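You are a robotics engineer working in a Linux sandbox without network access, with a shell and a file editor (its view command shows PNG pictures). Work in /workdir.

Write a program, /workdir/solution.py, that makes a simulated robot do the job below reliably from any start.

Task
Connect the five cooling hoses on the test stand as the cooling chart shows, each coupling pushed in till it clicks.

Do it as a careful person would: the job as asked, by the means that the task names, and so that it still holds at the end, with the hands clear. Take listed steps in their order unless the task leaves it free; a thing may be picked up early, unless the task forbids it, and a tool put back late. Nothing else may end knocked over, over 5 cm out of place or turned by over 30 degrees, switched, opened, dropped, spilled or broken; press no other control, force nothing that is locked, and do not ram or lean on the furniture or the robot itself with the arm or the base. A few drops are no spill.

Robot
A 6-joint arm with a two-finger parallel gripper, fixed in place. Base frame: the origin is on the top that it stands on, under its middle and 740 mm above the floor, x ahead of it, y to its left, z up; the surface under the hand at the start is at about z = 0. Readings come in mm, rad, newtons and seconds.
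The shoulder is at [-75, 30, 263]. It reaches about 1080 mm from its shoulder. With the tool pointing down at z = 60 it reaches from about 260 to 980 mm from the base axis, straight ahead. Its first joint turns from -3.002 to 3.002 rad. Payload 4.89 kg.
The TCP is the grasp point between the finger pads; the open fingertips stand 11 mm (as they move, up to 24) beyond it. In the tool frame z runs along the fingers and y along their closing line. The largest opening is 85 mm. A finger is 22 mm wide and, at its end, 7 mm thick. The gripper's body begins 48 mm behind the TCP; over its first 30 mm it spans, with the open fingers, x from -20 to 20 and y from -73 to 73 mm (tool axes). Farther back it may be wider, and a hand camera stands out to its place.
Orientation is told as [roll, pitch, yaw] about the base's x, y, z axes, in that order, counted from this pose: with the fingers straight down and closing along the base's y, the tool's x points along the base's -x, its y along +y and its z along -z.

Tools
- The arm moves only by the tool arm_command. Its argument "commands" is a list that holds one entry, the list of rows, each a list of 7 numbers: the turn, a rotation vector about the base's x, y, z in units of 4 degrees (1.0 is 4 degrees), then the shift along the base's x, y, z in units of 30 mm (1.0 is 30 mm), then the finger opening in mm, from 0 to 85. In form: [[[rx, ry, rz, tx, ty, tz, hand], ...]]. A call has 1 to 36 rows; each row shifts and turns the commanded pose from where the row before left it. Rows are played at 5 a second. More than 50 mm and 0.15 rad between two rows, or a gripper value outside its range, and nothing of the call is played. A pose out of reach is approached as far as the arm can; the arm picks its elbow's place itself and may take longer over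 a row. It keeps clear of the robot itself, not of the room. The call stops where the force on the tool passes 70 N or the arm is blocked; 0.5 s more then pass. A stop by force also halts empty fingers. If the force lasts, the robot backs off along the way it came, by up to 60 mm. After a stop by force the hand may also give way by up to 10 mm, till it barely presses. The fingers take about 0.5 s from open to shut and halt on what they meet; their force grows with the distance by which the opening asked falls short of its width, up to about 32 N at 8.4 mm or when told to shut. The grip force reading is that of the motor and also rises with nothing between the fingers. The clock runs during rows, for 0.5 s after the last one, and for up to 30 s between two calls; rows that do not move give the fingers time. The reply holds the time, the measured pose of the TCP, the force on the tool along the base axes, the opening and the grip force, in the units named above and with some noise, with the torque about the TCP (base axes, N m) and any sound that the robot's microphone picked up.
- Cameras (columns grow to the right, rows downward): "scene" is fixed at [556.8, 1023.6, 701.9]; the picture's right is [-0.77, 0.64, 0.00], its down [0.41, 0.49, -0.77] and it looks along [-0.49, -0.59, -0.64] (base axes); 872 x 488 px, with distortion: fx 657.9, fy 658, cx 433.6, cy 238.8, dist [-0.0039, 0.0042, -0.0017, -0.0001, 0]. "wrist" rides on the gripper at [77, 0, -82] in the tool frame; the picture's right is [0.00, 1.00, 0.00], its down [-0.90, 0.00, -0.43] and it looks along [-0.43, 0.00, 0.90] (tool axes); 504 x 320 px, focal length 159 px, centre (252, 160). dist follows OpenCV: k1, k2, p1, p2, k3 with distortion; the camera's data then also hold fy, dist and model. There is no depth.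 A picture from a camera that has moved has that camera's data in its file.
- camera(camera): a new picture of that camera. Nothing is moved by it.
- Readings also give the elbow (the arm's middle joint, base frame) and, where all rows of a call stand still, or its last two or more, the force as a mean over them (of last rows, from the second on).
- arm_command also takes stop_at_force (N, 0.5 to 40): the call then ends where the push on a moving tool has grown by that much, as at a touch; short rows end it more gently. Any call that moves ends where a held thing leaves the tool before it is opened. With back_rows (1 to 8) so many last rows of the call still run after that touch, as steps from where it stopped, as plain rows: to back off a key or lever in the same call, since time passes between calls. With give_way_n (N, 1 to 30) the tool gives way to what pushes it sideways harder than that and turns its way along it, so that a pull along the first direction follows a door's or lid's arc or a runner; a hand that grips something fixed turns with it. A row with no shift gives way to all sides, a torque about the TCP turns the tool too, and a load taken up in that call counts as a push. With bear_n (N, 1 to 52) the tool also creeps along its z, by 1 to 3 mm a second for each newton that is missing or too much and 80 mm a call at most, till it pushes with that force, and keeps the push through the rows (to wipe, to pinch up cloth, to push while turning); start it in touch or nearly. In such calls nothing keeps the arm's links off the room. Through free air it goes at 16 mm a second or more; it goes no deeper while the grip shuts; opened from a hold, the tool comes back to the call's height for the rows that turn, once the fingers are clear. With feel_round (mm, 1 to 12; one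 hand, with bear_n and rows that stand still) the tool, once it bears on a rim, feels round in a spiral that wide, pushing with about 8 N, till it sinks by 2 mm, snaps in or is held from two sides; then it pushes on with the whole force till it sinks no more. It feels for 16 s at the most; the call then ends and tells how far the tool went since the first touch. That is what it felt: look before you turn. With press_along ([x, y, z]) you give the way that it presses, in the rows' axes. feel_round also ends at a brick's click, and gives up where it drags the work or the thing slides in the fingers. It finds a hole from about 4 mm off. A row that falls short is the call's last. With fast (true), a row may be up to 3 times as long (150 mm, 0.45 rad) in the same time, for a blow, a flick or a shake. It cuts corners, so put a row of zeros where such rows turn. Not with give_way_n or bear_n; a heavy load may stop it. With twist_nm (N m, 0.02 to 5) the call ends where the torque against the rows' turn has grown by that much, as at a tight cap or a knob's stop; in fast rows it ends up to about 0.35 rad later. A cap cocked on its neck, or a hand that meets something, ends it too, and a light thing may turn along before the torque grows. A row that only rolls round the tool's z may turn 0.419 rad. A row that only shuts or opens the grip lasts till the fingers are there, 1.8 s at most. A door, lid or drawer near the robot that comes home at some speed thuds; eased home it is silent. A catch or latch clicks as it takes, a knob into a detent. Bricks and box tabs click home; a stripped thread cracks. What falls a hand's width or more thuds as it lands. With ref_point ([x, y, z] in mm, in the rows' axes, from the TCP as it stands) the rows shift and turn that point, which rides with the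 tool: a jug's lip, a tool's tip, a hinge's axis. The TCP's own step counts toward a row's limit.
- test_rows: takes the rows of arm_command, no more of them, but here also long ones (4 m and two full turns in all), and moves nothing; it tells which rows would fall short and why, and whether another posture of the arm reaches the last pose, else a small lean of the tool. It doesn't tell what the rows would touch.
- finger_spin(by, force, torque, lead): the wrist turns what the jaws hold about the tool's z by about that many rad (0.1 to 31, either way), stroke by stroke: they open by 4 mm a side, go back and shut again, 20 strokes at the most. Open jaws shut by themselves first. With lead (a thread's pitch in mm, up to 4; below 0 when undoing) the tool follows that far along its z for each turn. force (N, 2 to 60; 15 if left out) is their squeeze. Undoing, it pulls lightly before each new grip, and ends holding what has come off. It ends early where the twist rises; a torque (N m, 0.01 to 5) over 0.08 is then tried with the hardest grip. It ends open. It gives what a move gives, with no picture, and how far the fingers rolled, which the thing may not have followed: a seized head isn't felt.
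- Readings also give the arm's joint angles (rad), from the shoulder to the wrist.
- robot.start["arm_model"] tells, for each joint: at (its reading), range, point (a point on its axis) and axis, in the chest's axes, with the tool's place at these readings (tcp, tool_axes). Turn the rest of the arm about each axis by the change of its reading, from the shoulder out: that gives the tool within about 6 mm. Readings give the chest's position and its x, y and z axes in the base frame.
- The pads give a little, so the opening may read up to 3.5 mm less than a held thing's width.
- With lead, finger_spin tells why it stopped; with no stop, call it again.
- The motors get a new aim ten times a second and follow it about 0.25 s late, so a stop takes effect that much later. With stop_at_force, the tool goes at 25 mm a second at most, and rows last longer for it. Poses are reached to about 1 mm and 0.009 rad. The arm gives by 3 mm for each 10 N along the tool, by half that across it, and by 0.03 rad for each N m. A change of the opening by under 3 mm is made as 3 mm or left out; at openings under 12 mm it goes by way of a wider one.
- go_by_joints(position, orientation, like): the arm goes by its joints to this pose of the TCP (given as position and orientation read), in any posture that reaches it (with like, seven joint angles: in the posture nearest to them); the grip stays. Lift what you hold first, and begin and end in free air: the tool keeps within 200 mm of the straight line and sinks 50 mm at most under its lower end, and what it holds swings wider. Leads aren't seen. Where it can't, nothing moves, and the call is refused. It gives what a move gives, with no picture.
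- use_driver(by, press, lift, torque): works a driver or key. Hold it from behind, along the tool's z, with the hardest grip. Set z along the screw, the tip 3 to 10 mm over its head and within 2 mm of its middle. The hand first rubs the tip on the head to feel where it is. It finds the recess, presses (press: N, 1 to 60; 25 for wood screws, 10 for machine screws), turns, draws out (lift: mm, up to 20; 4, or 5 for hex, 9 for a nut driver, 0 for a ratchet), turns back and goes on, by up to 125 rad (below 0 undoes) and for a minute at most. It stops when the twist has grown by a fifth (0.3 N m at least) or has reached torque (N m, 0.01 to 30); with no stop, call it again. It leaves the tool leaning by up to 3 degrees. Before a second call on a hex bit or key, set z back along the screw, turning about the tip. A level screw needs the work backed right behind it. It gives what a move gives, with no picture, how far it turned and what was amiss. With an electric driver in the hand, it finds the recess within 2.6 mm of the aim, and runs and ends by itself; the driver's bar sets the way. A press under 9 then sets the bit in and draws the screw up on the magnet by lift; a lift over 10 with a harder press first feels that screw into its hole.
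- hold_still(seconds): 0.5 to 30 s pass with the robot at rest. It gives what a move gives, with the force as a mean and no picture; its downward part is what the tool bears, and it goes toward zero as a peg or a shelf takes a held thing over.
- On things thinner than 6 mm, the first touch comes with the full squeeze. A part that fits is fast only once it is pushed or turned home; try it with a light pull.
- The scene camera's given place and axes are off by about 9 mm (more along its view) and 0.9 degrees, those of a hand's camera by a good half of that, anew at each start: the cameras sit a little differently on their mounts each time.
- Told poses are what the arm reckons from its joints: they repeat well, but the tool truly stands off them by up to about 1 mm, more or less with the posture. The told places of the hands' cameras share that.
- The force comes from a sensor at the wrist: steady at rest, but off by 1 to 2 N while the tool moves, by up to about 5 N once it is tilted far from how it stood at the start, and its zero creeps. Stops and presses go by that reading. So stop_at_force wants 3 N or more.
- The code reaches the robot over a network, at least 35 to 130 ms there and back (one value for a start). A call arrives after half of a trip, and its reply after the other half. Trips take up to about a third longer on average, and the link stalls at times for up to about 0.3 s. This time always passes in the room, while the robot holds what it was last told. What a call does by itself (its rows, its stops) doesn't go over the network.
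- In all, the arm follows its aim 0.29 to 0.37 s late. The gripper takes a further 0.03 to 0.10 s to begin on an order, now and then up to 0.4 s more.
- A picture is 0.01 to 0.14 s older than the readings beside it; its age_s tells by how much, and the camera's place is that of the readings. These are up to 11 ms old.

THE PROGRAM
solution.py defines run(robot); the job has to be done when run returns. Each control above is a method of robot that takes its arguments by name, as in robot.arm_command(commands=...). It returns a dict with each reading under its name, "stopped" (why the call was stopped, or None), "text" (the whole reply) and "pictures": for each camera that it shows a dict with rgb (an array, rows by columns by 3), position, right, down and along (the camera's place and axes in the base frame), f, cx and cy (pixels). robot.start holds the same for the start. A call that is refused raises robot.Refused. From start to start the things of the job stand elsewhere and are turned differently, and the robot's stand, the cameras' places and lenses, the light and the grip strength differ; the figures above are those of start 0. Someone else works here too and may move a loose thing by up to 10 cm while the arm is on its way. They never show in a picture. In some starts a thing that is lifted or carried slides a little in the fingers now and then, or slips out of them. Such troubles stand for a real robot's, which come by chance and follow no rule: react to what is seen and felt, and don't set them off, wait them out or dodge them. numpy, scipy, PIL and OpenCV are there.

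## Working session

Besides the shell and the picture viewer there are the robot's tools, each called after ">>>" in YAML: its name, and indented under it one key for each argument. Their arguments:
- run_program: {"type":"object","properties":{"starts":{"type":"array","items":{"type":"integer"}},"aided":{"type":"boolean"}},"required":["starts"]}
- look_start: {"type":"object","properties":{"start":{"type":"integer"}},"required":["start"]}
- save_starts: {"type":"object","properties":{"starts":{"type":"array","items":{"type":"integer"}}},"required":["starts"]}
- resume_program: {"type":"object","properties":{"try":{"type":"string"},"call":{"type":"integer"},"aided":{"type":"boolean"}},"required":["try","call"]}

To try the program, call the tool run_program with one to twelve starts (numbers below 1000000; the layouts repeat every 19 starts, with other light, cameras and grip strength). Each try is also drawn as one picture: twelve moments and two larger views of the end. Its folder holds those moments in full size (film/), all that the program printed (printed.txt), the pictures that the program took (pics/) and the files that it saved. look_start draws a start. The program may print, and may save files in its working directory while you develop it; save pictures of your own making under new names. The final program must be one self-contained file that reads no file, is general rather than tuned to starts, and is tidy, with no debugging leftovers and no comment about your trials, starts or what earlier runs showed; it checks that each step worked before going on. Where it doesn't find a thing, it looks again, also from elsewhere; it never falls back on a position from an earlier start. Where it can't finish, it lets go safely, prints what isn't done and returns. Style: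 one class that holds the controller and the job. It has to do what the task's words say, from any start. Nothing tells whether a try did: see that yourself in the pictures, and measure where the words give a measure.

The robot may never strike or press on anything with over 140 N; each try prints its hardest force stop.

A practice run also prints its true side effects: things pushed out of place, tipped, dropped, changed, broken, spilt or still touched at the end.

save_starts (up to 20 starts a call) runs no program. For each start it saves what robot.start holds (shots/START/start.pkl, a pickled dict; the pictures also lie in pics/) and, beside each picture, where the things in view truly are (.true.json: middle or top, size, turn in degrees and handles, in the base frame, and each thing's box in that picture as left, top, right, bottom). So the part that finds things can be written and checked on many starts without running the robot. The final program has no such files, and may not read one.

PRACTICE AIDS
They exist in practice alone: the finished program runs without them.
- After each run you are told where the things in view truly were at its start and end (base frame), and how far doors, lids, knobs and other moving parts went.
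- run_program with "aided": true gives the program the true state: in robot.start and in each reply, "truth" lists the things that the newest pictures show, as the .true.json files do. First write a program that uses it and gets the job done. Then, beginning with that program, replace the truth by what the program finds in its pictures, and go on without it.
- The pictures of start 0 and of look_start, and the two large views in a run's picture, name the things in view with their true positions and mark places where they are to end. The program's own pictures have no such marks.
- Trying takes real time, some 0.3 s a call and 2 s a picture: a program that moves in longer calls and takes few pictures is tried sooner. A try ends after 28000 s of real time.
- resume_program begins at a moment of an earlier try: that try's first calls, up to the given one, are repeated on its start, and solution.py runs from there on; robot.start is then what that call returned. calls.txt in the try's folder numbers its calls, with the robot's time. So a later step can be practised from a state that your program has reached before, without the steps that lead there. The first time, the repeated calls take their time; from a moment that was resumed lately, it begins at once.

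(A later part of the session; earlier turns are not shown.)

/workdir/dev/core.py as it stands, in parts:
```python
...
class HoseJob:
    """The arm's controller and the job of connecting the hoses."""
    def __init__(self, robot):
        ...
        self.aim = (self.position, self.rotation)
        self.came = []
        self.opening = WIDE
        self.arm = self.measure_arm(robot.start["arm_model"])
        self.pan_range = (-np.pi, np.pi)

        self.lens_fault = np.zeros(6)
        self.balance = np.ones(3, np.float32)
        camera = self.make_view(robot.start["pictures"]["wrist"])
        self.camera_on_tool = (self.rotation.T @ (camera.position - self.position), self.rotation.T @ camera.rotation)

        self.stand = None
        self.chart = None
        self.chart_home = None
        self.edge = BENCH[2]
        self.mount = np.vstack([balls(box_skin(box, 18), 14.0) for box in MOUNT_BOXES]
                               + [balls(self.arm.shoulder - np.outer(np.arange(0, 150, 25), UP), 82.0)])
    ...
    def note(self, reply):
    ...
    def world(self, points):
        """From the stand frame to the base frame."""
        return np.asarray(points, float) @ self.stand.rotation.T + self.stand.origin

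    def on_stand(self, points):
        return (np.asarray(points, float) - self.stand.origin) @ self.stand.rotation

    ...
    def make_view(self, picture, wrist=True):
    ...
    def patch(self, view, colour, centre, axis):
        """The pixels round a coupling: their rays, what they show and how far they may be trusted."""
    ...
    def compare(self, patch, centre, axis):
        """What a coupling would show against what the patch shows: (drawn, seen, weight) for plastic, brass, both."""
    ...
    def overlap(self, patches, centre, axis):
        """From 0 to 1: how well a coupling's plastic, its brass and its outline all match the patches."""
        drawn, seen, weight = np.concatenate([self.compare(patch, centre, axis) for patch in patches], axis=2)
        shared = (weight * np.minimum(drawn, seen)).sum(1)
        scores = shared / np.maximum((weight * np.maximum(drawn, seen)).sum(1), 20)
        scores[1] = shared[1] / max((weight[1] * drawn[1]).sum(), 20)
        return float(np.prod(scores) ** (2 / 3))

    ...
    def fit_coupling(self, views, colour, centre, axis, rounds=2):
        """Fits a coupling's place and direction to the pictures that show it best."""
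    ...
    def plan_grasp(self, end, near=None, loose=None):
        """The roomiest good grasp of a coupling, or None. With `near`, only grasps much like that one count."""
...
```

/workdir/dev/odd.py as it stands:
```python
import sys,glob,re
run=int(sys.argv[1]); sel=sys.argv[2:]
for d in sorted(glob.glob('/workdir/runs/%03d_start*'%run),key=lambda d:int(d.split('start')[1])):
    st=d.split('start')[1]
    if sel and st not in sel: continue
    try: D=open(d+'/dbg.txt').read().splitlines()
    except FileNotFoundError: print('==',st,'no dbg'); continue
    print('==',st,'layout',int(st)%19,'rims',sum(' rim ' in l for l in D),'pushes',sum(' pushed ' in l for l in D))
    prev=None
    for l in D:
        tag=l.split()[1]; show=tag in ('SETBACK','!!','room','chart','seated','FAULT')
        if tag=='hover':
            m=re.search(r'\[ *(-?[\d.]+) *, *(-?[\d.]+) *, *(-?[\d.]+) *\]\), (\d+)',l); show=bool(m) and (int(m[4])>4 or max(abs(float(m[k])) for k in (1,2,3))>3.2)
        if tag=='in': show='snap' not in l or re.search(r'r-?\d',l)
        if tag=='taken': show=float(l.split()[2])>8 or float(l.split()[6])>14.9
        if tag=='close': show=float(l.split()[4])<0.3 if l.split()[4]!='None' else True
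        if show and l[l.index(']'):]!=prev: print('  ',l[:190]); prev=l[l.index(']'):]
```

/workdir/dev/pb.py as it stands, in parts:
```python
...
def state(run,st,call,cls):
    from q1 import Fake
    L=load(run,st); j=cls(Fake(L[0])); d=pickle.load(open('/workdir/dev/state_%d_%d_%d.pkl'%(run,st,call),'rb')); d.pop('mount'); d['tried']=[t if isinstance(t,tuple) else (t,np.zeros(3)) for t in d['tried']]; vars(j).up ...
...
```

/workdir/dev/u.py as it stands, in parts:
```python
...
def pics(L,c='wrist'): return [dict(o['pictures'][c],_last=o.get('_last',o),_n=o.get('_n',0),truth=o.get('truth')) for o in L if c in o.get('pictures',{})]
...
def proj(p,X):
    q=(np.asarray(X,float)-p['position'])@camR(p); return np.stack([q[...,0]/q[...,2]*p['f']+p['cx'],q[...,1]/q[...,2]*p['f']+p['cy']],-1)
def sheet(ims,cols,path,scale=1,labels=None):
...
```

>>> run_program:
  starts: [108,127,146,58,59,60,61,62,64,65,66,67]
  aided: true

```text
start 108: the program ran to its end; ended at 675 s after 528 calls; force stops 0; side effects: none; picture: runs/016_start108/film.png
truly, at the start (base frame, mm): blue hose middle [427.0, -125.0, 4.0]; blue coupling middle [245.0, -130.0, 7.0], turned -172.0 degrees; blue coupling middle [610.0, -120.0, 7.0], turned -173.0 degrees; yellow hose middle [392.0, -379.0, 4.0]; yellow coupling middle [234.0, -387.0, 7.0], turned -145.0 degrees; yellow coupling middle [549.0, -371.0, 7.0], turned -144.0 degrees; green hose middle [427.0, -86.0, 4.0]; green coupling middle [244.0, -90.0, 7.0], turned -171.0 degrees; green coupling middle [609.0, -82.0, 7.0], turned -168.0 degrees; white hose middle [455.0, -335.0, 4.0]; white coupling middle [308.0, -334.0, 7.0], turned -91.0 degrees; white coupling middle [603.0, -337.0, 7.0], turned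 -88.0 degrees; red hose middle [454.0, -281.0, 4.0]; red coupling middle [272.0, -288.0, 7.0], turned -170.0 degrees; red coupling middle [637.0, -273.0, 7.0], turned -174.0 degrees; cooling chart middle [374.0, 96.0, 133.0], turned 13.0 degrees
truly, at the end (base frame, mm): blue hose middle [317.0, -195.0, 148.0]; blue coupling middle [243.0, -201.0, 55.0], turned 95.0 degrees; blue coupling middle [389.0, -201.0, 55.0], turned -90.0 degrees; yellow hose middle [248.0, -200.0, 139.0]; yellow coupling middle [201.0, -201.0, 55.0], turned 142.0 degrees; yellow coupling middle [295.0, -201.0, 55.0], turned -81.0 degrees; green hose middle [410.0, -191.0, 148.0]; green coupling middle [337.0, -201.0, 55.0], turned 69.0 degrees; green coupling middle [483.0, -201.0, 55.0], turned -81.0 degrees; white hose middle [559.0, -199.0, 134.0]; white coupling middle [525.0, -201.0, 55.0], turned 81.0 degrees; white coupling middle [577.0, -201.0, 55.0], turned -129.0 degrees; red hose middle [529.0, -195.0, 142.0]; red coupling middle [431.0, -201.0, 55.0], turned 73.0 degrees; red coupling middle [619.0, -201.0, 55.0], turned -55.0 degrees; cooling chart middle [389.0, 99.0, 133.0], turned 7.0 degrees
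All five hoses are connected.

start 127: the program ran to its end; ended at 1192 s after 889 calls; force stops 0; side effects: none; picture: runs/016_start127/film.png
truly, at the start (base frame, mm): blue hose middle [427.0, -125.0, 4.0]; blue coupling middle [245.0, -130.0, 7.0], turned -172.0 degrees; blue coupling middle [610.0, -120.0, 7.0], turned -173.0 degrees; yellow hose middle [392.0, -379.0, 4.0]; yellow coupling middle [234.0, -387.0, 7.0], turned -145.0 degrees; yellow coupling middle [549.0, -371.0, 7.0], turned -144.0 degrees; green hose middle [427.0, -86.0, 4.0]; green coupling middle [244.0, -90.0, 7.0], turned -171.0 degrees; green coupling middle [609.0, -82.0, 7.0], turned -168.0 degrees; white hose middle [455.0, -335.0, 4.0]; white coupling middle [308.0, -334.0, 7.0], turned -91.0 degrees; white coupling middle [603.0, -337.0, 7.0], turned -88.0 degrees; red hose middle [454.0, -281.0, 4.0]; red coupling middle [272.0, -288.0, 7.0], turned -170.0 degrees; red coupling middle [637.0, -273.0, 7.0], turned -174.0 degrees; cooling chart middle [374.0, 96.0, 133.0], turned 13.0 degrees
truly, at the end (base frame, mm): blue hose middle [302.0, -199.0, 142.0]; blue coupling middle [389.0, -201.0, 55.0], turned -4.0 degrees; blue coupling middle [243.0, -201.0, 55.0], turned -157.0 degrees; yellow hose middle [247.0, -195.0, 138.0]; yellow coupling middle [201.0, -201.0, 55.0], turned 142.0 degrees; yellow coupling middle [295.0, -201.0, 55.0], turned -91.0 degrees; green hose middle [411.0, -186.0, 146.0]; green coupling middle [337.0, -201.0, 55.0], turned 53.0 degrees; green coupling middle [483.0, -201.0, 55.0], turned -75.0 degrees; white hose middle [548.0, -196.0, 135.0]; white coupling middle [525.0, -201.0, 56.0], turned -179.0 degrees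; white coupling middle [577.0, -201.0, 55.0], turned -142.0 degrees; red hose middle [528.0, -196.0, 143.0]; red coupling middle [431.0, -201.0, 55.0], turned 81.0 degrees; red coupling middle [619.0, -201.0, 55.0], turned -67.0 degrees; cooling chart middle [390.0, 100.0, 133.0], turned 7.0 degrees
Setback: the blue coupling did not click into WATER FLOW
Setback: the red coupling is not where it was seen
Setback: no room to take the red coupling
Setback: the red coupling is not where it was seen
Setback: no room to take the red coupling
All five hoses are connected.

start 146: the program ran to its end; ended at 664 s after 514 calls; force stops 0; side effects: none; picture: runs/016_start146/film.png
truly, at the start (base frame, mm): blue hose middle [427.0, -125.0, 4.0]; blue coupling middle [245.0, -130.0, 7.0], turned -172.0 degrees; blue coupling middle [610.0, -120.0, 7.0], turned -173.0 degrees; yellow hose middle [392.0, -379.0, 4.0]; yellow coupling middle [234.0, -387.0, 7.0], turned -145.0 degrees; yellow coupling middle [549.0, -371.0, 7.0], turned -144.0 degrees; green hose middle [427.0, -86.0, 4.0]; green coupling middle [244.0, -90.0, 7.0], turned -171.0 degrees; green coupling middle [609.0, -82.0, 7.0], turned -168.0 degrees; white hose middle [455.0, -335.0, 4.0]; white coupling middle [308.0, -334.0, 7.0], turned -91.0 degrees; white coupling middle [603.0, -337.0, 7.0], turned -88.0 degrees; red hose middle [454.0, -281.0, 4.0]; red coupling middle [272.0, -288.0, 7.0], turned -170.0 degrees; red coupling middle [637.0, -273.0, 7.0], turned -174.0 degrees; cooling chart middle [374.0, 96.0, 133.0], turned 13.0 degrees
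truly, at the end (base frame, mm): blue hose middle [315.0, -195.0, 147.0]; blue coupling middle [243.0, -201.0, 55.0], turned 127.0 degrees; blue coupling middle [389.0, -201.0, 55.0], turned -89.0 degrees; yellow hose middle [248.0, -200.0, 138.0]; yellow coupling middle [201.0, -201.0, 55.0], turned 146.0 degrees; yellow coupling middle [295.0, -201.0, 55.0], turned -82.0 degrees; green hose middle [411.0, -191.0, 148.0]; green coupling middle [337.0, -201.0, 55.0], turned 67.0 degrees; green coupling middle [483.0, -201.0, 55.0], turned -82.0 degrees; white hose middle [559.0, -200.0, 135.0]; white coupling middle [525.0, -201.0, 55.0], turned 80.0 degrees; white coupling middle [577.0, -201.0, 55.0], turned -140.0 degrees; red hose middle [528.0, -195.0, 142.0]; red coupling middle [431.0, -201.0, 55.0], turned 72.0 degrees; red coupling middle [619.0, -201.0, 55.0], turned -57.0 degrees; cooling chart middle [422.0, 98.0, 133.0], turned -5.0 degrees
All five hoses are connected.

start 58: the program ran to its end; ended at 648 s after 525 calls; force stops 0; side effects: none; picture: runs/016_start58/film.png
truly, at the start (base frame, mm): blue hose middle [371.0, -128.0, 4.0]; blue coupling middle [188.0, -137.0, 7.0], turned -171.0 degrees; blue coupling middle [553.0, -120.0, 7.0], turned -172.0 degrees; yellow hose middle [430.0, -374.0, 4.0]; yellow coupling middle [273.0, -365.0, 7.0], turned -151.0 degrees; yellow coupling middle [587.0, -384.0, 7.0], turned -151.0 degrees; green hose middle [448.0, -42.0, 4.0]; green coupling middle [266.0, -64.0, 7.0], turned -166.0 degrees; green coupling middle [629.0, -21.0, 7.0], turned -162.0 degrees; white hose middle [519.0, -330.0, 4.0]; white coupling middle [371.0, -328.0, 7.0], turned -171.0 degrees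; white coupling middle [666.0, -331.0, 7.0], turned -126.0 degrees; red hose middle [388.0, -297.0, 4.0]; red coupling middle [207.0, -298.0, 7.0], turned 176.0 degrees; red coupling middle [568.0, -272.0, 7.0], turned -163.0 degrees; cooling chart middle [487.0, 142.0, 133.0], turned -6.0 degrees
truly, at the end (base frame, mm): blue hose middle [316.0, -196.0, 148.0]; blue coupling middle [243.0, -201.0, 55.0], turned 103.0 degrees; blue coupling middle [389.0, -201.0, 55.0], turned -90.0 degrees; yellow hose middle [254.0, -199.0, 138.0]; yellow coupling middle [201.0, -201.0, 55.0], turned 81.0 degrees; yellow coupling middle [295.0, -201.0, 55.0], turned -128.0 degrees; green hose middle [409.0, -191.0, 147.0]; green coupling middle [337.0, -201.0, 55.0], turned 119.0 degrees; green coupling middle [483.0, -201.0, 55.0], turned -83.0 degrees; white hose middle [560.0, -200.0, 135.0]; white coupling middle [525.0, -201.0, 55.0], turned 81.0 degrees; white coupling middle [577.0, -201.0, 55.0], turned -142.0 degrees; red hose middle [530.0, -195.0, 142.0]; red coupling middle [431.0, -201.0, 55.0], turned 78.0 degrees; red coupling middle [619.0, -201.0, 55.0], turned -111.0 degrees
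Setback: the red coupling slipped out of the fingers
All five hoses are connected.

start 59: the program ran to its end; ended at 666 s after 512 calls; force stops 0; side effects: none; picture: runs/016_start59/film.png
truly, at the start (base frame, mm): blue hose middle [501.0, -107.0, 4.0]; blue coupling middle [320.0, -128.0, 7.0], turned -167.0 degrees; blue coupling middle [682.0, -85.0, 7.0], turned -168.0 degrees; yellow hose middle [432.0, -377.0, 4.0]; yellow coupling middle [274.0, -382.0, 7.0], turned -148.0 degrees; yellow coupling middle [589.0, -372.0, 7.0], turned -148.0 degrees; green hose middle [396.0, -69.0, 4.0]; green coupling middle [217.0, -100.0, 7.0], turned -162.0 degrees; green coupling middle [576.0, -38.0, 7.0], turned -159.0 degrees; white hose middle [585.0, -152.0, 37.0]; white coupling middle [661.0, -29.0, 9.0], turned -27.0 degrees; white coupling middle [500.0, -268.0, 38.0], turned 138.0 degrees; red hose middle [344.0, -322.0, 4.0]; red coupling middle [164.0, -347.0, 7.0], turned -179.0 degrees; red coupling middle [523.0, -287.0, 7.0], turned -166.0 degrees; cooling chart middle [451.0, 109.0, 133.0], turned 4.0 degrees
truly, at the end (base frame, mm): blue hose middle [318.0, -195.0, 149.0]; blue coupling middle [243.0, -201.0, 55.0], turned 69.0 degrees; blue coupling middle [389.0, -201.0, 55.0], turned -81.0 degrees; yellow hose middle [248.0, -199.0, 138.0]; yellow coupling middle [201.0, -201.0, 55.0], turned 133.0 degrees; yellow coupling middle [295.0, -201.0, 55.0], turned -81.0 degrees; green hose middle [411.0, -192.0, 148.0]; green coupling middle [337.0, -201.0, 55.0], turned 60.0 degrees; green coupling middle [483.0, -201.0, 55.0], turned -79.0 degrees; white hose middle [546.0, -198.0, 135.0]; white coupling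 middle [577.0, -200.0, 55.0], turned -140.0 degrees; white coupling middle [525.0, -201.0, 56.0], turned -167.0 degrees; red hose middle [527.0, -197.0, 143.0]; red coupling middle [431.0, -201.0, 55.0], turned 84.0 degrees; red coupling middle [619.0, -201.0, 55.0], turned -98.0 degrees
All five hoses are connected.

start 60: the program ran to its end; ended at 627 s after 492 calls; force stops 0; side effects: none; picture: runs/016_start60/film.png
truly, at the start (base frame, mm): blue hose middle [359.0, -125.0, 4.0]; blue coupling middle [177.0, -128.0, 7.0], turned -173.0 degrees; blue coupling middle [542.0, -122.0, 7.0], turned -174.0 degrees; yellow hose middle [513.0, -386.0, 4.0]; yellow coupling middle [356.0, -384.0, 7.0], turned -148.0 degrees; yellow coupling middle [671.0, -388.0, 7.0], turned -148.0 degrees; green hose middle [453.0, -82.0, 4.0]; green coupling middle [270.0, -82.0, 7.0], turned -172.0 degrees; green coupling middle [635.0, -82.0, 7.0], turned -169.0 degrees; white hose middle [393.0, -344.0, 4.0]; white coupling middle [246.0, -355.0, 7.0], turned -86.0 degrees; white coupling middle [540.0, -333.0, 7.0], turned -83.0 degrees; red hose middle [496.0, -298.0, 4.0]; red coupling middle [313.0, -302.0, 7.0], turned -172.0 degrees; red coupling middle [678.0, -294.0, 7.0], turned -175.0 degrees
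truly, at the end (base frame, mm): blue hose middle [316.0, -196.0, 148.0]; blue coupling middle [243.0, -201.0, 55.0], turned 105.0 degrees; blue coupling middle [389.0, -201.0, 55.0], turned -90.0 degrees; yellow hose middle [254.0, -199.0, 138.0]; yellow coupling middle [201.0, -201.0, 55.0], turned 80.0 degrees; yellow coupling middle [295.0, -201.0, 55.0], turned -130.0 degrees; green hose middle [411.0, -191.0, 147.0]; green coupling middle [337.0, -201.0, 55.0], turned 68.0 degrees; green coupling middle [483.0, -201.0, 55.0], turned -82.0 degrees; white hose middle [560.0, -199.0, 134.0]; white coupling middle [525.0, -201.0, 55.0], turned 81.0 degrees; white coupling middle [577.0, -201.0, 55.0], turned -145.0 degrees; red hose middle [529.0, -194.0, 142.0]; red coupling middle [431.0, -201.0, 55.0], turned 82.0 degrees; red coupling middle [619.0, -201.0, 55.0], turned -68.0 degrees; cooling chart middle [497.0, 70.0, 133.0], turned -2.0 degrees
All five hoses are connected.

start 61: the program ran to its end; ended at 676 s after 538 calls; force stops 0; side effects: none; picture: runs/016_start61/film.png
truly, at the start (base frame, mm): blue hose middle [407.0, -135.0, 4.0]; blue coupling middle [224.0, -138.0, 7.0], turned -173.0 degrees; blue coupling middle [589.0, -133.0, 7.0], turned -174.0 degrees; yellow hose middle [308.0, -357.0, 4.0]; yellow coupling middle [152.0, -342.0, 7.0], turned -153.0 degrees; yellow coupling middle [465.0, -372.0, 7.0], turned -153.0 degrees; green hose middle [481.0, -46.0, 4.0]; green coupling middle [304.0, 1.0, 7.0], turned 172.0 degrees; green coupling middle [657.0, -94.0, 7.0], turned 176.0 degrees; white hose middle [420.0, -335.0, 4.0]; white coupling middle [272.0, -336.0, 7.0], turned -89.0 degrees;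 white coupling middle [567.0, -334.0, 7.0], turned -87.0 degrees; red hose middle [336.0, -280.0, 4.0]; red coupling middle [154.0, -269.0, 7.0], turned -176.0 degrees; red coupling middle [518.0, -291.0, 7.0], turned -180.0 degrees; cooling chart middle [401.0, 158.0, 133.0], turned -1.0 degrees
truly, at the end (base frame, mm): blue hose middle [316.0, -195.0, 148.0]; blue coupling middle [243.0, -201.0, 55.0], turned 75.0 degrees; blue coupling middle [389.0, -201.0, 55.0], turned -82.0 degrees; yellow hose middle [248.0, -199.0, 138.0]; yellow coupling middle [201.0, -201.0, 55.0], turned 148.0 degrees; yellow coupling middle [295.0, -201.0, 55.0], turned -81.0 degrees; green hose middle [410.0, -191.0, 147.0]; green coupling middle [337.0, -201.0, 55.0], turned 87.0 degrees; green coupling middle [483.0, -201.0, 55.0], turned -82.0 degrees; white hose middle [560.0, -198.0, 134.0]; white coupling middle [525.0, -201.0, 55.0], turned 82.0 degrees; white coupling middle [577.0, -201.0, 55.0], turned -134.0 degrees; red hose middle [527.0, -194.0, 142.0]; red coupling middle [431.0, -201.0, 55.0], turned 64.0 degrees; red coupling middle [619.0, -201.0, 55.0], turned -72.0 degrees
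All five hoses are connected.

start 62: the program ran to its end; ended at 650 s after 500 calls; force stops 0; side effects: none; picture: runs/016_start62/film.png
truly, at the start (base frame, mm): blue hose middle [439.0, -116.0, 4.0]; blue coupling middle [257.0, -115.0, 7.0], turned -174.0 degrees; blue coupling middle [622.0, -116.0, 7.0], turned -175.0 degrees; yellow hose middle [433.0, -364.0, 4.0]; yellow coupling middle [275.0, -364.0, 7.0], turned -148.0 degrees; yellow coupling middle [590.0, -364.0, 7.0], turned -147.0 degrees; green hose middle [396.0, -74.0, 4.0]; green coupling middle [213.0, -72.0, 7.0], turned -173.0 degrees; green coupling middle [578.0, -77.0, 7.0], turned -170.0 degrees; white hose middle [410.0, -331.0, 4.0]; white coupling middle [263.0, -331.0, 7.0], turned -46.0 degrees; white coupling middle [558.0, -331.0, 7.0], turned -52.0 degrees; red hose middle [368.0, -278.0, 4.0]; red coupling middle [186.0, -283.0, 7.0], turned -171.0 degrees; red coupling middle [551.0, -274.0, 7.0], turned -175.0 degrees; cooling chart middle [494.0, 107.0, 133.0], turned 19.0 degrees
truly, at the end (base frame, mm): blue hose middle [317.0, -198.0, 148.0]; blue coupling middle [243.0, -201.0, 55.0], turned 90.0 degrees; blue coupling middle [389.0, -201.0, 55.0], turned -87.0 degrees; yellow hose middle [254.0, -199.0, 138.0]; yellow coupling middle [201.0, -200.0, 55.0], turned 71.0 degrees; yellow coupling middle [295.0, -201.0, 55.0], turned -102.0 degrees; green hose middle [411.0, -193.0, 148.0]; green coupling middle [337.0, -201.0, 55.0], turned 74.0 degrees; green coupling middle [483.0, -201.0, 55.0], turned -76.0 degrees; white hose middle [548.0, -196.0, 134.0]; white coupling middle [525.0, -201.0, 55.0], turned 139.0 degrees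; white coupling middle [577.0, -201.0, 55.0], turned -82.0 degrees; red hose middle [528.0, -198.0, 143.0]; red coupling middle [431.0, -201.0, 55.0], turned 74.0 degrees; red coupling middle [619.0, -201.0, 55.0], turned -66.0 degrees
All five hoses are connected.

start 64: the program ran to its end; ended at 634 s after 491 calls; force stops 0; side effects: none; picture: runs/016_start64/film.png
truly, at the start (base frame, mm): blue hose middle [406.0, -129.0, 4.0]; blue coupling middle [223.0, -132.0, 7.0], turned -173.0 degrees; blue coupling middle [588.0, -125.0, 7.0], turned -174.0 degrees; yellow hose middle [468.0, -286.0, 18.0]; yellow coupling middle [329.0, -225.0, 57.0], turned 150.0 degrees; yellow coupling middle [613.0, -342.0, 7.0], turned 164.0 degrees; green hose middle [505.0, -108.0, 4.0]; green coupling middle [323.0, -103.0, 7.0], turned -174.0 degrees; green coupling middle [688.0, -114.0, 7.0], turned -170.0 degrees; white hose middle [289.0, -306.0, 4.0]; white coupling middle [146.0, -271.0, 7.0], turned -157.0 degrees; white coupling middle [433.0, -339.0, 7.0], turned -160.0 degrees; red hose middle [391.0, -295.0, 8.0]; red coupling middle [226.0, -366.0, 8.0], turned 119.0 degrees; red coupling middle [570.0, -275.0, 7.0], turned -91.0 degrees
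truly, at the end (base frame, mm): blue hose middle [317.0, -195.0, 148.0]; blue coupling middle [243.0, -201.0, 55.0], turned 91.0 degrees; blue coupling middle [389.0, -201.0, 55.0], turned -84.0 degrees; yellow hose middle [248.0, -200.0, 138.0]; yellow coupling middle [201.0, -201.0, 55.0], turned 146.0 degrees; yellow coupling middle [295.0, -201.0, 55.0], turned -78.0 degrees; green hose middle [410.0, -190.0, 148.0]; green coupling middle [337.0, -201.0, 56.0], turned 78.0 degrees; green coupling middle [483.0, -201.0, 55.0], turned -80.0 degrees; white hose middle [547.0, -200.0, 134.0]; white coupling middle [525.0, -201.0, 55.0], turned 137.0 degrees; white coupling middle [577.0, -201.0, 55.0], turned -80.0 degrees; red hose middle [528.0, -196.0, 141.0]; red coupling middle [431.0, -201.0, 55.0], turned 141.0 degrees; red coupling middle [619.0, -201.0, 55.0], turned -145.0 degrees
All five hoses are connected.

start 65: the program ran to its end; ended at 766 s after 599 calls; force stops 0; side effects: none; picture: runs/016_start65/film.png
truly, at the start (base frame, mm): blue hose middle [461.0, -73.0, 6.0]; blue coupling middle [290.0, -9.0, 7.0], turned 83.0 degrees; blue coupling middle [637.0, -118.0, 7.0], turned -143.0 degrees; yellow hose middle [383.0, -382.0, 4.0]; yellow coupling middle [226.0, -383.0, 7.0], turned -176.0 degrees; yellow coupling middle [541.0, -381.0, 7.0], turned -179.0 degrees; green hose middle [375.0, -90.0, 4.0]; green coupling middle [196.0, -122.0, 7.0], turned -157.0 degrees; green coupling middle [556.0, -90.0, 7.0], turned 119.0 degrees; white hose middle [413.0, -362.0, 6.0]; white coupling middle [269.0, -397.0, 8.0], turned 28.0 degrees; white coupling middle [558.0, -338.0, 7.0], turned -163.0 degrees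; red hose middle [338.0, -317.0, 4.0]; red coupling middle [161.0, -364.0, 7.0], turned -153.0 degrees; red coupling middle [516.0, -283.0, 7.0], turned -153.0 degrees; cooling chart middle [433.0, 77.0, 133.0], turned -8.0 degrees
truly, at the end (base frame, mm): blue hose middle [317.0, -193.0, 148.0]; blue coupling middle [243.0, -201.0, 55.0], turned 68.0 degrees; blue coupling middle [389.0, -201.0, 55.0], turned -79.0 degrees; yellow hose middle [254.0, -197.0, 138.0]; yellow coupling middle [201.0, -201.0, 55.0], turned 83.0 degrees; yellow coupling middle [295.0, -201.0, 55.0], turned -137.0 degrees; green hose middle [411.0, -194.0, 148.0]; green coupling middle [337.0, -201.0, 55.0], turned 70.0 degrees; green coupling middle [483.0, -201.0, 55.0], turned -82.0 degrees; white hose middle [547.0, -199.0, 135.0]; white coupling middle [525.0, -201.0, 55.0], turned 139.0 degrees; white coupling middle [577.0, -201.0, 55.0], turned -82.0 degrees; red hose middle [529.0, -196.0, 142.0]; red coupling middle [431.0, -201.0, 55.0], turned 76.0 degrees; red coupling middle [619.0, -201.0, 55.0], turned -70.0 degrees; cooling chart middle [433.0, 77.0, 133.0], turned -8.0 degrees
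Setback: the green coupling did not click into LOWER OUT
All five hoses are connected.

start 66: the program ran to its end; ended at 642 s after 508 calls; force stops 0; side effects: none; picture: runs/016_start66/film.png
truly, at the start (base frame, mm): blue hose middle [386.0, -124.0, 4.0]; blue coupling middle [203.0, -130.0, 7.0], turned -172.0 degrees; blue coupling middle [568.0, -119.0, 7.0], turned -173.0 degrees; yellow hose middle [350.0, -370.0, 4.0]; yellow coupling middle [193.0, -368.0, 7.0], turned -171.0 degrees; yellow coupling middle [507.0, -378.0, 7.0], turned 175.0 degrees; green hose middle [449.0, -95.0, 4.0]; green coupling middle [267.0, -96.0, 7.0], turned -172.0 degrees; green coupling middle [632.0, -94.0, 7.0], turned -168.0 degrees; white hose middle [432.0, -356.0, 4.0]; white coupling middle [284.0, -346.0, 7.0], turned 174.0 degrees; white coupling middle [578.0, -368.0, 7.0], turned 176.0 degrees; red hose middle [409.0, -290.0, 4.0]; red coupling middle [227.0, -294.0, 7.0], turned -171.0 degrees; red coupling middle [592.0, -285.0, 7.0], turned -175.0 degrees
truly, at the end (base frame, mm): blue hose middle [317.0, -198.0, 148.0]; blue coupling middle [243.0, -201.0, 55.0], turned 102.0 degrees; blue coupling middle [389.0, -201.0, 55.0], turned -89.0 degrees; yellow hose middle [254.0, -200.0, 138.0]; yellow coupling middle [201.0, -201.0, 55.0], turned 82.0 degrees; yellow coupling middle [295.0, -201.0, 55.0], turned -138.0 degrees; green hose middle [411.0, -193.0, 148.0]; green coupling middle [337.0, -201.0, 55.0], turned 67.0 degrees; green coupling middle [483.0, -201.0, 55.0], turned -82.0 degrees; white hose middle [547.0, -198.0, 134.0]; white coupling middle [525.0, -201.0, 55.0], turned 138.0 degrees; white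 coupling middle [577.0, -201.0, 55.0], turned -81.0 degrees; red hose middle [529.0, -196.0, 142.0]; red coupling middle [431.0, -201.0, 55.0], turned 75.0 degrees; red coupling middle [619.0, -201.0, 55.0], turned -70.0 degrees; cooling chart middle [534.0, 80.0, 133.0], turned -11.0 degrees
All five hoses are connected.

start 67: the program ran to its end; ended at 634 s after 489 calls; force stops 0; side effects: none; picture: runs/016_start67/film.png
truly, at the start (base frame, mm): blue hose middle [462.0, -129.0, 4.0]; blue coupling middle [280.0, -132.0, 7.0], turned -173.0 degrees; blue coupling middle [645.0, -125.0, 7.0], turned -174.0 degrees; yellow hose middle [545.0, -364.0, 7.0]; yellow coupling middle [395.0, -411.0, 7.0], turned -69.0 degrees; yellow coupling middle [695.0, -314.0, 7.0], turned 108.0 degrees; green hose middle [373.0, -65.0, 4.0]; green coupling middle [192.0, -43.0, 7.0], turned -179.0 degrees; green coupling middle [554.0, -87.0, 7.0], turned -176.0 degrees; white hose middle [435.0, -360.0, 4.0]; white coupling middle [291.0, -330.0, 7.0], turned -148.0 degrees; white coupling middle [571.0, -415.0, 7.0], turned -117.0 degrees; red hose middle [389.0, -315.0, 4.0]; red coupling middle [207.0, -301.0, 7.0], turned -179.0 degrees; red coupling middle [571.0, -312.0, 7.0], turned -162.0 degrees
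truly, at the end (base frame, mm): blue hose middle [316.0, -194.0, 148.0]; blue coupling middle [243.0, -201.0, 56.0], turned 89.0 degrees; blue coupling middle [389.0, -201.0, 55.0], turned -88.0 degrees; yellow hose middle [249.0, -198.0, 140.0]; yellow coupling middle [201.0, -201.0, 56.0], turned 59.0 degrees; yellow coupling middle [295.0, -201.0, 55.0], turned -22.0 degrees; green hose middle [410.0, -190.0, 147.0]; green coupling middle [337.0, -201.0, 55.0], turned 66.0 degrees; green coupling middle [483.0, -201.0, 55.0], turned -81.0 degrees; white hose middle [547.0, -198.0, 135.0]; white coupling middle [525.0, -201.0, 55.0], turned 136.0 degrees; white coupling middle [577.0, -201.0, 55.0], turned -79.0 degrees; red hose middle [526.0, -193.0, 143.0]; red coupling middle [431.0, -201.0, 55.0], turned 69.0 degrees; red coupling middle [619.0, -201.0, 55.0], turned -72.0 degrees; cooling chart middle [490.0, 89.0, 133.0], turned 14.0 degrees
All five hoses are connected.
```

```bash
cd /workdir; export PYTHONPATH=dev:$PYTHONPATH; python3 dev/odd.py 016 | cut -c1-200 | head -90; grep -v clock runs/016_start127/dbg.txt | grep -v ' rim ' | cut -c1-200 | sed -n '8,50p'
```

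```text
== 58 layout 1 rims 2 pushes 0
   [393|492] SETBACK the red coupling slipped out of the fingers 
== 59 layout 2 rims 0 pushes 0
   [4|7] room [461.3   12.4    0.06] 13.01 
   [272|371] hover 14.3 ('err', ([ 1.1, -0.3,  3.5]), 1)
== 60 layout 3 rims 1 pushes 0
== 61 layout 4 rims 0 pushes 1
== 62 layout 5 rims 0 pushes 0
   [4|7] room [527.18  25.06   0.33] 22.65 
   [263|353] hover 14.0 ('err', ([-0.3, -0.3,  2.5]), 5)
== 64 layout 7 rims 0 pushes 0
== 65 layout 8 rims 5 pushes 0
   [4|6] room [423.05 -27.57  -0.15] 9.0 
   [74|104] hover 14.5 ('err', ([-0.6,  1.7,  1.5]), 11)
   [97|130] in 2.9 3.7/5 4.6/8 5.2/13 7.3/15 7.6/21 8.1/24 8.1/26 8.5/29 9.2/28 9.5/29 9.5/29 10.1/30r-3 10.2/30r-6 10.4/31r-9 10.5/33r-4 10.5/33r-4 [ 0.8 -3.2 32.9]  14.5 
   [131|168] in 6.79 7.3/7 9.4/5 9.9/11 10.2/17 10.8/22 11.4/24 11.9/28 12.1/29 12.2/29 12.4/31 12.4/31 12.6/30r-3 13.0/33r-6 12.7/33r-9 16.4/19r-4 [ 0.7 -2.  19.1] heard: snap 14.5 
   [257|338] hover 14.5 ('err', ([ 1.4, 12.6, -1.5]), 31)
   [270|353] in 0.95 1.2/8 1.7/11 3.8/13 8.2/2 10.4/4 12.3/6 12.8/11 14.3/12 16.5/13 18.1/11 21.2/10 [-0.9 -2.6 10. ]  13.9 
   [278|364] in 8.73 10.4/-0 13.0/-0 14.6/-0 16.6/-0 [-0.4 -0.2 -0.3]  13.9 
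   [282|368] SETBACK the green coupling did not click into LOWER OUT 
== 66 layout 9 rims 3 pushes 0
== 67 layout 10 rims 0 pushes 0
== 108 layout 13 rims 0 pushes 0
   [4|5] room [394.03   0.34   0.21] -59.0 
   [11|16] chart held 2.9 [-1.3 -3.7 -1.2] [30.   -0.52 -0.32] 
   [13|20] chart slid 3.2 [ 2.  -3.1 -0.7] [-0.57  0.81 -0.39] 
   [18|29] room [424.02  -2.19  -0.08] 10.68 
   [513|646] chart back [30.28 -4.13 -0.31] 50.71 
   [521|663] chart held 2.9 [ 0.6 -3.4 -2.1] [-22.71   3.1    0.24] 
   [523|667] chart slid 3.2 [ 0.7 -2.7 -1.5] [-1.57 -1.72 -0.69] 
   [528|675] chart back [ 5.79  2.88 -0.1 ] 12.68 
== 127 layout 13 rims 5 pushes 2
   [4|5] room [391.45  -0.28   0.21] -58.21 
   [11|12] chart held 2.7 [-2.3 -1.6 -3.3] [40.    0.35 -0.28] 
   [13|17] chart slid 2.7 [-3.2 -1.7 -3.5] [ 0.43  0.01 -1.09] 
   [18|23] room [429.36   2.07  -0.07] 14.5 
   [188|252] hover 14.5 ('err', ([ 0.6, -3. ,  1.5]), 40)
   [211|276] in 5.65 5.9/6 6.6/9 8.1/10 10.3/12 12.0/13 14.2/12 15.0/18 15.3/22 16.9/22 18.0/22 19.7/25 19.6/27 19.7/30 19.7/31 19.7/30 19.7/34 19.7/34 19.7/34 19.7/34 19.7/34 19.7/34 [ 0.6 -1.
   [219|288] in 8.51 10.7/0 12.5/0 14.6/0 16.6/0 [ 0.2 -0.5  0.3]  13.6 
   [224|292] SETBACK the blue coupling did not click into WATER FLOW 
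   [226] !! stopped in row 36: the held thing left the tool; the commanded pose is now the measured one
   [412|564] taken 13.82 32 86.0 2.2 13.9 0.0 
   [579|803] hover 13.9 ('err', ([-0.4, -1. , -0.5]), 7)
   [593|820] in 1.61 2.6/3 4.2/7 6.2/5 6.3/12 7.0/17 7.7/23 11.6/10r3 [-0.3 -0.8 10.1] heard: snap 13.9 
   [621|850] close red 0.46 0.13 tilt 90 ('err', ([ 1.2, -0.7,  0.1]), 90)
   [622|850] SETBACK the red coupling is not where it was seen 
   [658|894] SETBACK no room to take the red coupling 
   [702|950] close red 0.48 0.16 tilt 89 ('err', ([ 1. , -0.5,  0.1]), 90)
   [703|950] SETBACK the red coupling is not where it was seen 
   [751|1010] SETBACK no room to take the red coupling 
   [800|1068] close red 0.48 0.2 tilt 89 ('err', ([ 1. , -0.7,  0.1]), 90)
   [874|1163] chart back [43.92 -1.22 -0.27] 61.23 
   [882|1180] chart held 2.7 [-3.5 -1.6 -3.1] [-32.94   0.91   0.2 ] 
   [884|1184] chart slid 3.2 [-2.5 -1.1 -2.7] [0.38 0.49 0.91] 
   [889|1192] chart back [ 9.92  3.78 -0.08] 15.98 
== 146 layout 13 rims 0 pushes 0
   [4|4] room [399.     7.15   0.22] -56.82 
   [11|13] chart held 2.6 [-0.6 -1.4  3. ] [20.   -0.35 -0.34] 
   [13|18] chart slid 3.3 [-3.1  5.3  4. ] [-0.68 -0.24  2.61] 
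   [18|27] room [416.32  -1.7   -0.09] 6.73 
   [514|664] chart back [15.41 -8.28 -0.3 ] 35.67 
[82|100] taken 2.16 26 86.0 4.5 14.5 0.0 
[88|120] hover 13.9 ('err', ([-0.4, -1. , -0.5]), 2)
[98|132] in 0.39 1.4/2 2.9/5 3.8/8 6.1/6 7.0/11 7.9/15 8.6/19 12.4/14 [ 0.4 -0.8 13.7] heard: snap 13.9 
[112|143] ends g0.58@141,-79,26 1.25 ('green', ([141., -80.,  27.]), 'grasp') 
[121|153] close green 0.66 0.65 tilt 40 ('err', ([ 0.4, -0.5,  1.1]), 43)
[126|159] taken 1.37 32 80.0 8.0 13.9 0.0 
[130|168] hover 13.9 ('err', ([-0.4, -0. , -0.5]), 1)
[139|178] in 1.41 2.1/4 3.7/7 5.8/4 6.7/9 7.4/14 8.3/19 12.5/11 [ 0.2 -1.8 11.2] heard: snap 13.9 
[168|205] ends y0.58@334,-171,7 r0.58@421,-73,8 w0.55@387,-136,8 w0.54@120,-133,8 r0.54@85,-87,7 y0.46@47,-185,8 b0.42@395,80,6 -7.34 ('blue', ([395.,  81.,   7.]), 'grasp') 
[177|224] close blue 0.56 0.56 tilt 89 ('err', ([ 0.3, -0.3,  0. ]), 90)
[182|230] taken 2.5 26 86.0 3.2 14.5 0.0 
[188|252] hover 14.5 ('err', ([ 0.6, -3. ,  1.5]), 40)
[211|276] in 5.65 5.9/6 6.6/9 8.1/10 10.3/12 12.0/13 14.2/12 15.0/18 15.3/22 16.9/22 18.0/22 19.7/25 19.6/27 19.7/30 19.7/31 19.7/30 19.7/34 19.7/34 19.7/34 19.7/34 19.7/34 19.7/34 [ 0.6 -1.2 34. ]  1
[219|288] in 8.51 10.7/0 12.5/0 14.6/0 16.6/0 [ 0.2 -0.5  0.3]  13.6 
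[224|292] SETBACK the blue coupling did not click into WATER FLOW 
[226] !! stopped in row 36: the held thing left the tool; the commanded pose is now the measured one
[254|336] ends y0.59@334,-171,8 r0.59@421,-73,8 w0.54@387,-137,8 r0.53@86,-93,8 w0.50@120,-134,10 y0.48@47,-186,8 b0.36@105,-80,10 0.33 ('yellow', ([ 335., -171.,    8.]), 'grasp') 
[263|357] close yellow 0.63 0.65 tilt 88 ('err', ([-0.1,  0.2,  0. ]), 90)
[268|364] taken 0.91 32 86.0 4.5 14.5 0.0 
[274|382] hover 13.9 ('err', ([ 0.6, -1. ,  0.5]), 0)
[282|392] in 5.06 4.6/3 6.2/5 7.0/8 7.8/13 8.9/19 13.0/11 [ 1.2  0.2 10.7] heard: snap 13.9 
[298|404] ends y0.54@-2,-94,32 1.53 ('yellow', ([ -2., -95.,  32.]), 'grasp') 
[307|413] close yellow 0.6 0.56 tilt 26 ('err', ([0. , 0. , 0.3]), 31)
[312|419] taken 1.48 32 80.0 8.0 14.5 0.0 
[316|426] hover 13.9 ('err', ([ 0.6, -1. ,  0.5]), 4)
[329|443] in 5.61 5.4/3 7.0/5 7.7/8 8.6/14 9.3/18 13.4/10 [ 0.1 -0.4 10.5] heard: snap 13.9 
[364|469] ends r0.58@421,-73,8 w0.54@387,-136,8 r0.53@86,-93,8 w0.52@120,-134,10 b0.37@106,-81,10 16.43 ('blue', ([106., -81.,  10.]), 'push') 
[371|508] pushed blue 0.0 [0.5  0.16 0.88] 
[398|534] ends r0.60@410,-72,8 w0.58@386,-144,9 w0.55@120,-159,8 r0.49@87,-153,7 b0.45@193,-98,8 9.63 ('blue', ([194., -99.,   8.]), 'grasp') 
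[407|556] close blue 0.52 0.61 tilt 86 ('err', ([-0.3, -1.3,  1.7]), 89)
[412|564] taken 13.82 32 86.0 2.2 13.9 0.0 
[418|583] hover 13.9 ('err', ([ 0.6, -3. ,  0.5]), 2)
[431|600] in 5.03 4.8/3 6.3/4 7.3/10 8.1/14 8.9/18 12.9/10 [ 0.6  0.2 10. ] heard: snap 13.9 
[446|611] ends b0.41@71,-146,21 20.26 ('blue', ([  71., -147.,   22.]), 'push') 
[452|633] pushed blue 0.0 [ 0.12  0.98 -0.55] 
[464|644] ends b0.41@56,-170,20 7.42 ('blue', ([  56., -171.,   20.]), 'grasp') 
[473|661] close blue 0.48 0.5 tilt 56 ('err', ([-0.2, -0.9,  0.8]), 57)
[478|667] taken 5.16 32 80.0 8.0 13.9 0.0 
[482|677] hover 13.9 ('err', ([-0.4, -2. , -0.5]), 1)
[495|694] in 4.14 4.7/8 7.3/6 8.0/10 8.9/15 9.5/19 14.0/13 [ 0.5  1.1 13.2] heard: snap 13.9 
[514|709] ends w0.58@121,-159,8 r0.55@409,-72,8 w0.55@386,-143,8 r0.50@85,-151,7 4.36 ('white', ([ 387., -144.,    9.]), 'grasp') 
[523|729] close white 0.6 0.59 tilt 87 ('err', ([-0.2,  0.8, -0.2]), 90)
[528|735] taken 0.91 32 86.0 4.5 14.5 0.0 
```

```bash
cd /workdir; export PYTHONPATH=dev:$PYTHONPATH; grep -v clock runs/016_start127/dbg.txt | grep -v ' rim ' | cut -c1-200 | sed -n '56,75p'; python3 dev/pb.py 016 127 621 657 658; cat > dev/q9.py <<'E'
from pb import *
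from core import *
from u import *
HoseJob.dbg=lambda self,*a,**k: None
j,L=state(16,127,621,HoseJob)
e=min([e for e in j.ends if e.colour=='red'],key=lambda e:np.linalg.norm(e.centre-j.tried[-1][0]))
X=e.centre
ims=[];lab=[]
for p in pics(L):
    if 613<=p['_n']<=621 or 694<=p['_n']<=702 or 650<=p['_n']<=658:
        u,v=proj(p,X).round().astype(int)
        ims.append(np.pad(p['rgb'],((70,70),(70,70),(0,0)))[v:v+140,u:u+140]); lab.append(p['_n'])
sheet(ims,3,'v/a.png',2.5,lab)
E
python3 dev/q9.py
```

```text
[579|803] hover 13.9 ('err', ([-0.4, -1. , -0.5]), 7)
[593|820] in 1.61 2.6/3 4.2/7 6.2/5 6.3/12 7.0/17 7.7/23 11.6/10r3 [-0.3 -0.8 10.1] heard: snap 13.9 
[612|836] ends r0.57@409,-71,8 r0.55@84,-150,6 0.92 ('red', ([  85., -151.,    7.]), 'grasp') 
[621|850] close red 0.46 0.13 tilt 90 ('err', ([ 1.2, -0.7,  0.1]), 90)
[622|850] SETBACK the red coupling is not where it was seen 
[648|874] ends r0.56@409,-72,8 r0.54@84,-150,7 7.77 ('red', ([410., -72.,   8.]), 'grasp') 
[657|894] close red 0.69 0.71 tilt 89 ('err', ([ 0.1, -0.6, -0.2]), 90)
[658|894] SETBACK no room to take the red coupling 
[693|931] ends r0.59@84,-150,7 r0.44@410,-71,7 8.92 ('red', ([  85., -151.,    7.]), 'grasp') 
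[702|950] close red 0.48 0.16 tilt 89 ('err', ([ 1. , -0.5,  0.1]), 90)
[703|950] SETBACK the red coupling is not where it was seen 
[741|988] ends r0.63@409,-72,8 r0.55@84,-150,7 15.72 ('red', ([410., -72.,   9.]), 'grasp') 
[750|1010] close red 0.71 0.7 tilt 89 ('err', ([ 0.2, -0.6, -0.2]), 90)
[751|1010] SETBACK no room to take the red coupling 
[791|1049] ends r0.63@409,-73,10 r0.55@85,-151,8 16.35 ('red', ([  85., -151.,    8.]), 'grasp') 
[800|1068] close red 0.48 0.2 tilt 89 ('err', ([ 1. , -0.7,  0.1]), 90)
[805|1074] taken 0.91 32 86.0 4.5 14.5 0.0 
[810|1091] hover 14.5 ('err', ([-0.4, -1. ,  1.5]), 1)
[819|1102] in 2.57 3.5/4 4.8/7 6.9/4 8.1/9 8.6/14 9.5/18 13.5/10 [0.5 1.1 9.6] heard: snap 14.5 
[833|1113] ends r0.70@364,-89,25 1.28 ('red', ([365., -90.,  25.]), 'grasp') 
Setback: the blue coupling did not click into WATER FLOW
Setback: the red coupling is not where it was seen
Setback: no room to take the red coupling
savedTraceback (most recent call last):
  File "/workdir/dev/q9.py", line 13, in <module>
    sheet(ims,3,'v/a.png',2.5,lab)
    ~~~~~^^^^^^^^^^^^^^^^^^^^^^^^^
  File "/workdir/dev/u.py", line 14, in sheet
    ims=[cv2.resize(np.ascontiguousarray(i[...,::-1]),None,fx=scale,fy=scale,interpolation=cv2.INTER_CUBIC if scale>1 else cv2.INTER_AREA) for i in ims]
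         ~~~~~~~~~~^^^^^^^^^^^^^^^^^^^^^^^^^^^^^^^^^^^^^^^^^^^^^^^^^^^^^^^^^^^^^^^^^^^^^^^^^^^^^^^^^^^^^^^^^^^^^^^^^^^^^^^^^^^^^^^^^^^^^^^
cv2.error: OpenCV(4.12.0) /io/opencv/modules/imgproc/src/resize.cpp:4208: error: (-215:Assertion failed) !ssize.empty() in function 'resize'
```

View /workdir/v/a.png

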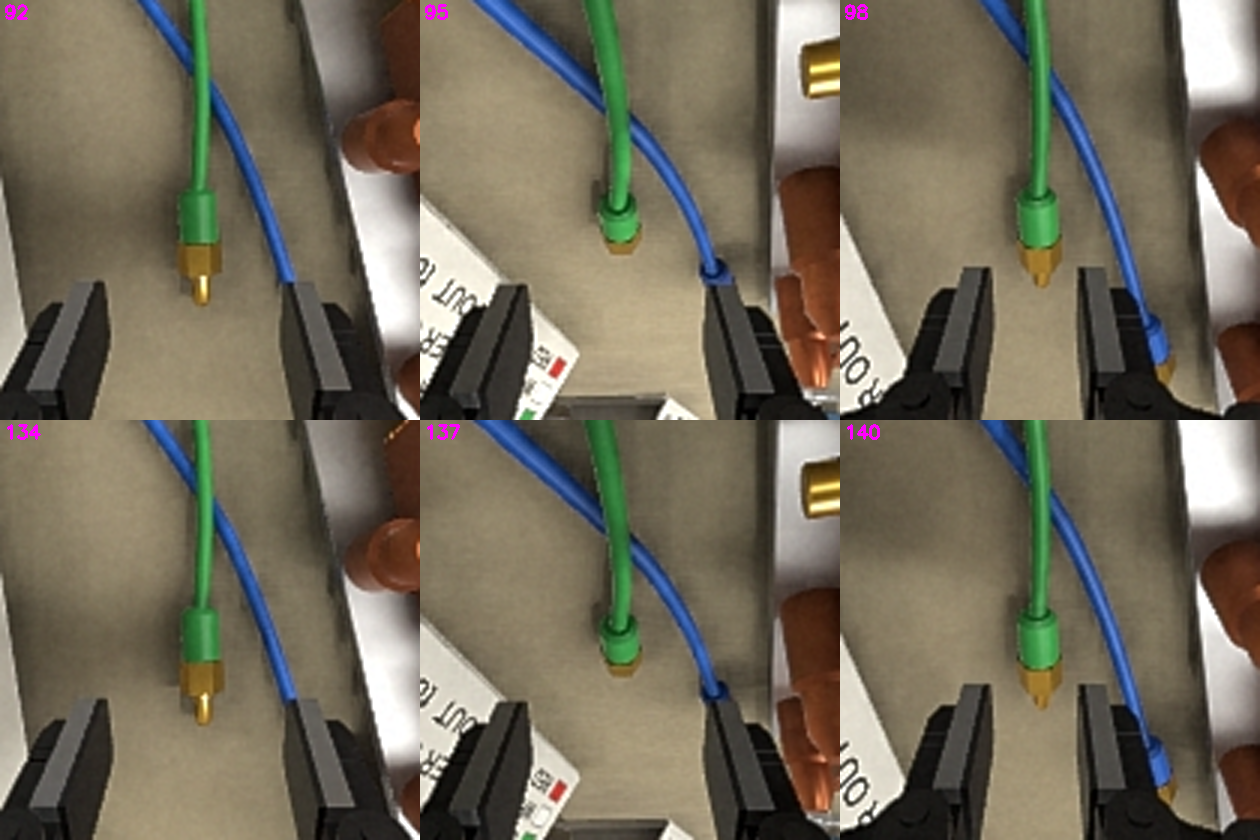

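```bash
cd /workdir; export PYTHONPATH=dev:$PYTHONPATH; cat > dev/q9.py <<'E'
from pb import *
from core import *
from u import *
from why import *
HoseJob.dbg=lambda self,*a,**k: None
j,L=state(16,127,621,HoseJob)
ims=[];lab=[]
for p in pics(L):
    if 613<=p['_n']<=621 or 694<=p['_n']<=702 or 650<=p['_n']<=658:
        X=j.world((410,-72,8) if 650<=p['_n']<=658 else (85,-151,7))
        u,v=proj(p,X).round().astype(int)
        ims.append(np.pad(p['rgb'],((70,70),(70,70),(0,0)))[v:v+140,u:u+140]); lab.append(p['_n'])
sheet(ims,3,'v/a.png',2.2,lab)
j.note(L[621]['_last']); v=j.make_view(L[621]['pictures']['wrist'])
e=min(j.ends,key=lambda e:np.linalg.norm(e.centre-j.world((85,-151,7))))
V=[]
for n in (615,618,621):
    j.note(L[n]['_last']); V.append(j.make_view(L[n]['pictures']['wrist']))
s=j.fit_coupling(V,'red',e.centre,e.axis,3)
for v in V:
    p=j.patch(v,'red',s.centre,s.axis); d,se,w=j.compare(p,s.centre,s.axis)
    print((w*np.minimum(d,se)).sum(1),(w*np.maximum(d,se)).sum(1),(w*d).sum(1),j.overlap([p],s.centre,s.axis))
j,L=state(16,127,658,HoseJob)
e=min(j.ends,key=lambda e:np.linalg.norm(e.centre-j.world((410,-72,8))))
print(j.on_stand(e.centre),e.axis@j.stand.rotation)
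j.tried=j.tried[:-1]
g=j.plan_grasp(e); print(g and (g.cost,g.opening,g.depth,g.slant,g.side@j.stand.rotation))
j,L=state(16,127,657,HoseJob)
e=min(j.ends,key=lambda e:np.linalg.norm(e.centre-j.world((410,-72,8))))
print(j.on_stand(e.centre),e.axis@j.stand.rotation)
j.tried=j.tried[:-1]
g=j.plan_grasp(e); print(g and (g.cost,g.opening,g.depth,g.slant,g.side@j.stand.rotation))
E
python3 dev/q9.py
```

```text
[265.17  47.99 373.91] [311.56  88.74 476.27] [298.23  86.02 470.28] 0.5179394903592256
[253.1   75.45 416.27] [292.2  115.35 510.64] [270.66 114.02 498.71] 0.6021446840037057
[274.58   5.24 299.7 ] [339.51  67.41 459.68] [329.85  62.31 454.47] 0.1253102870227927
[411.13 -71.56   7.2 ] [1.   0.09 0.  ]
None
[409.72 -72.01   8.15] [ 0.99  0.12 -0.06]
(np.float64(7.771478869374563), 32, 1.2, np.float64(1.5009831567151235), array([ 0.1 , -0.35,  0.93]))
```

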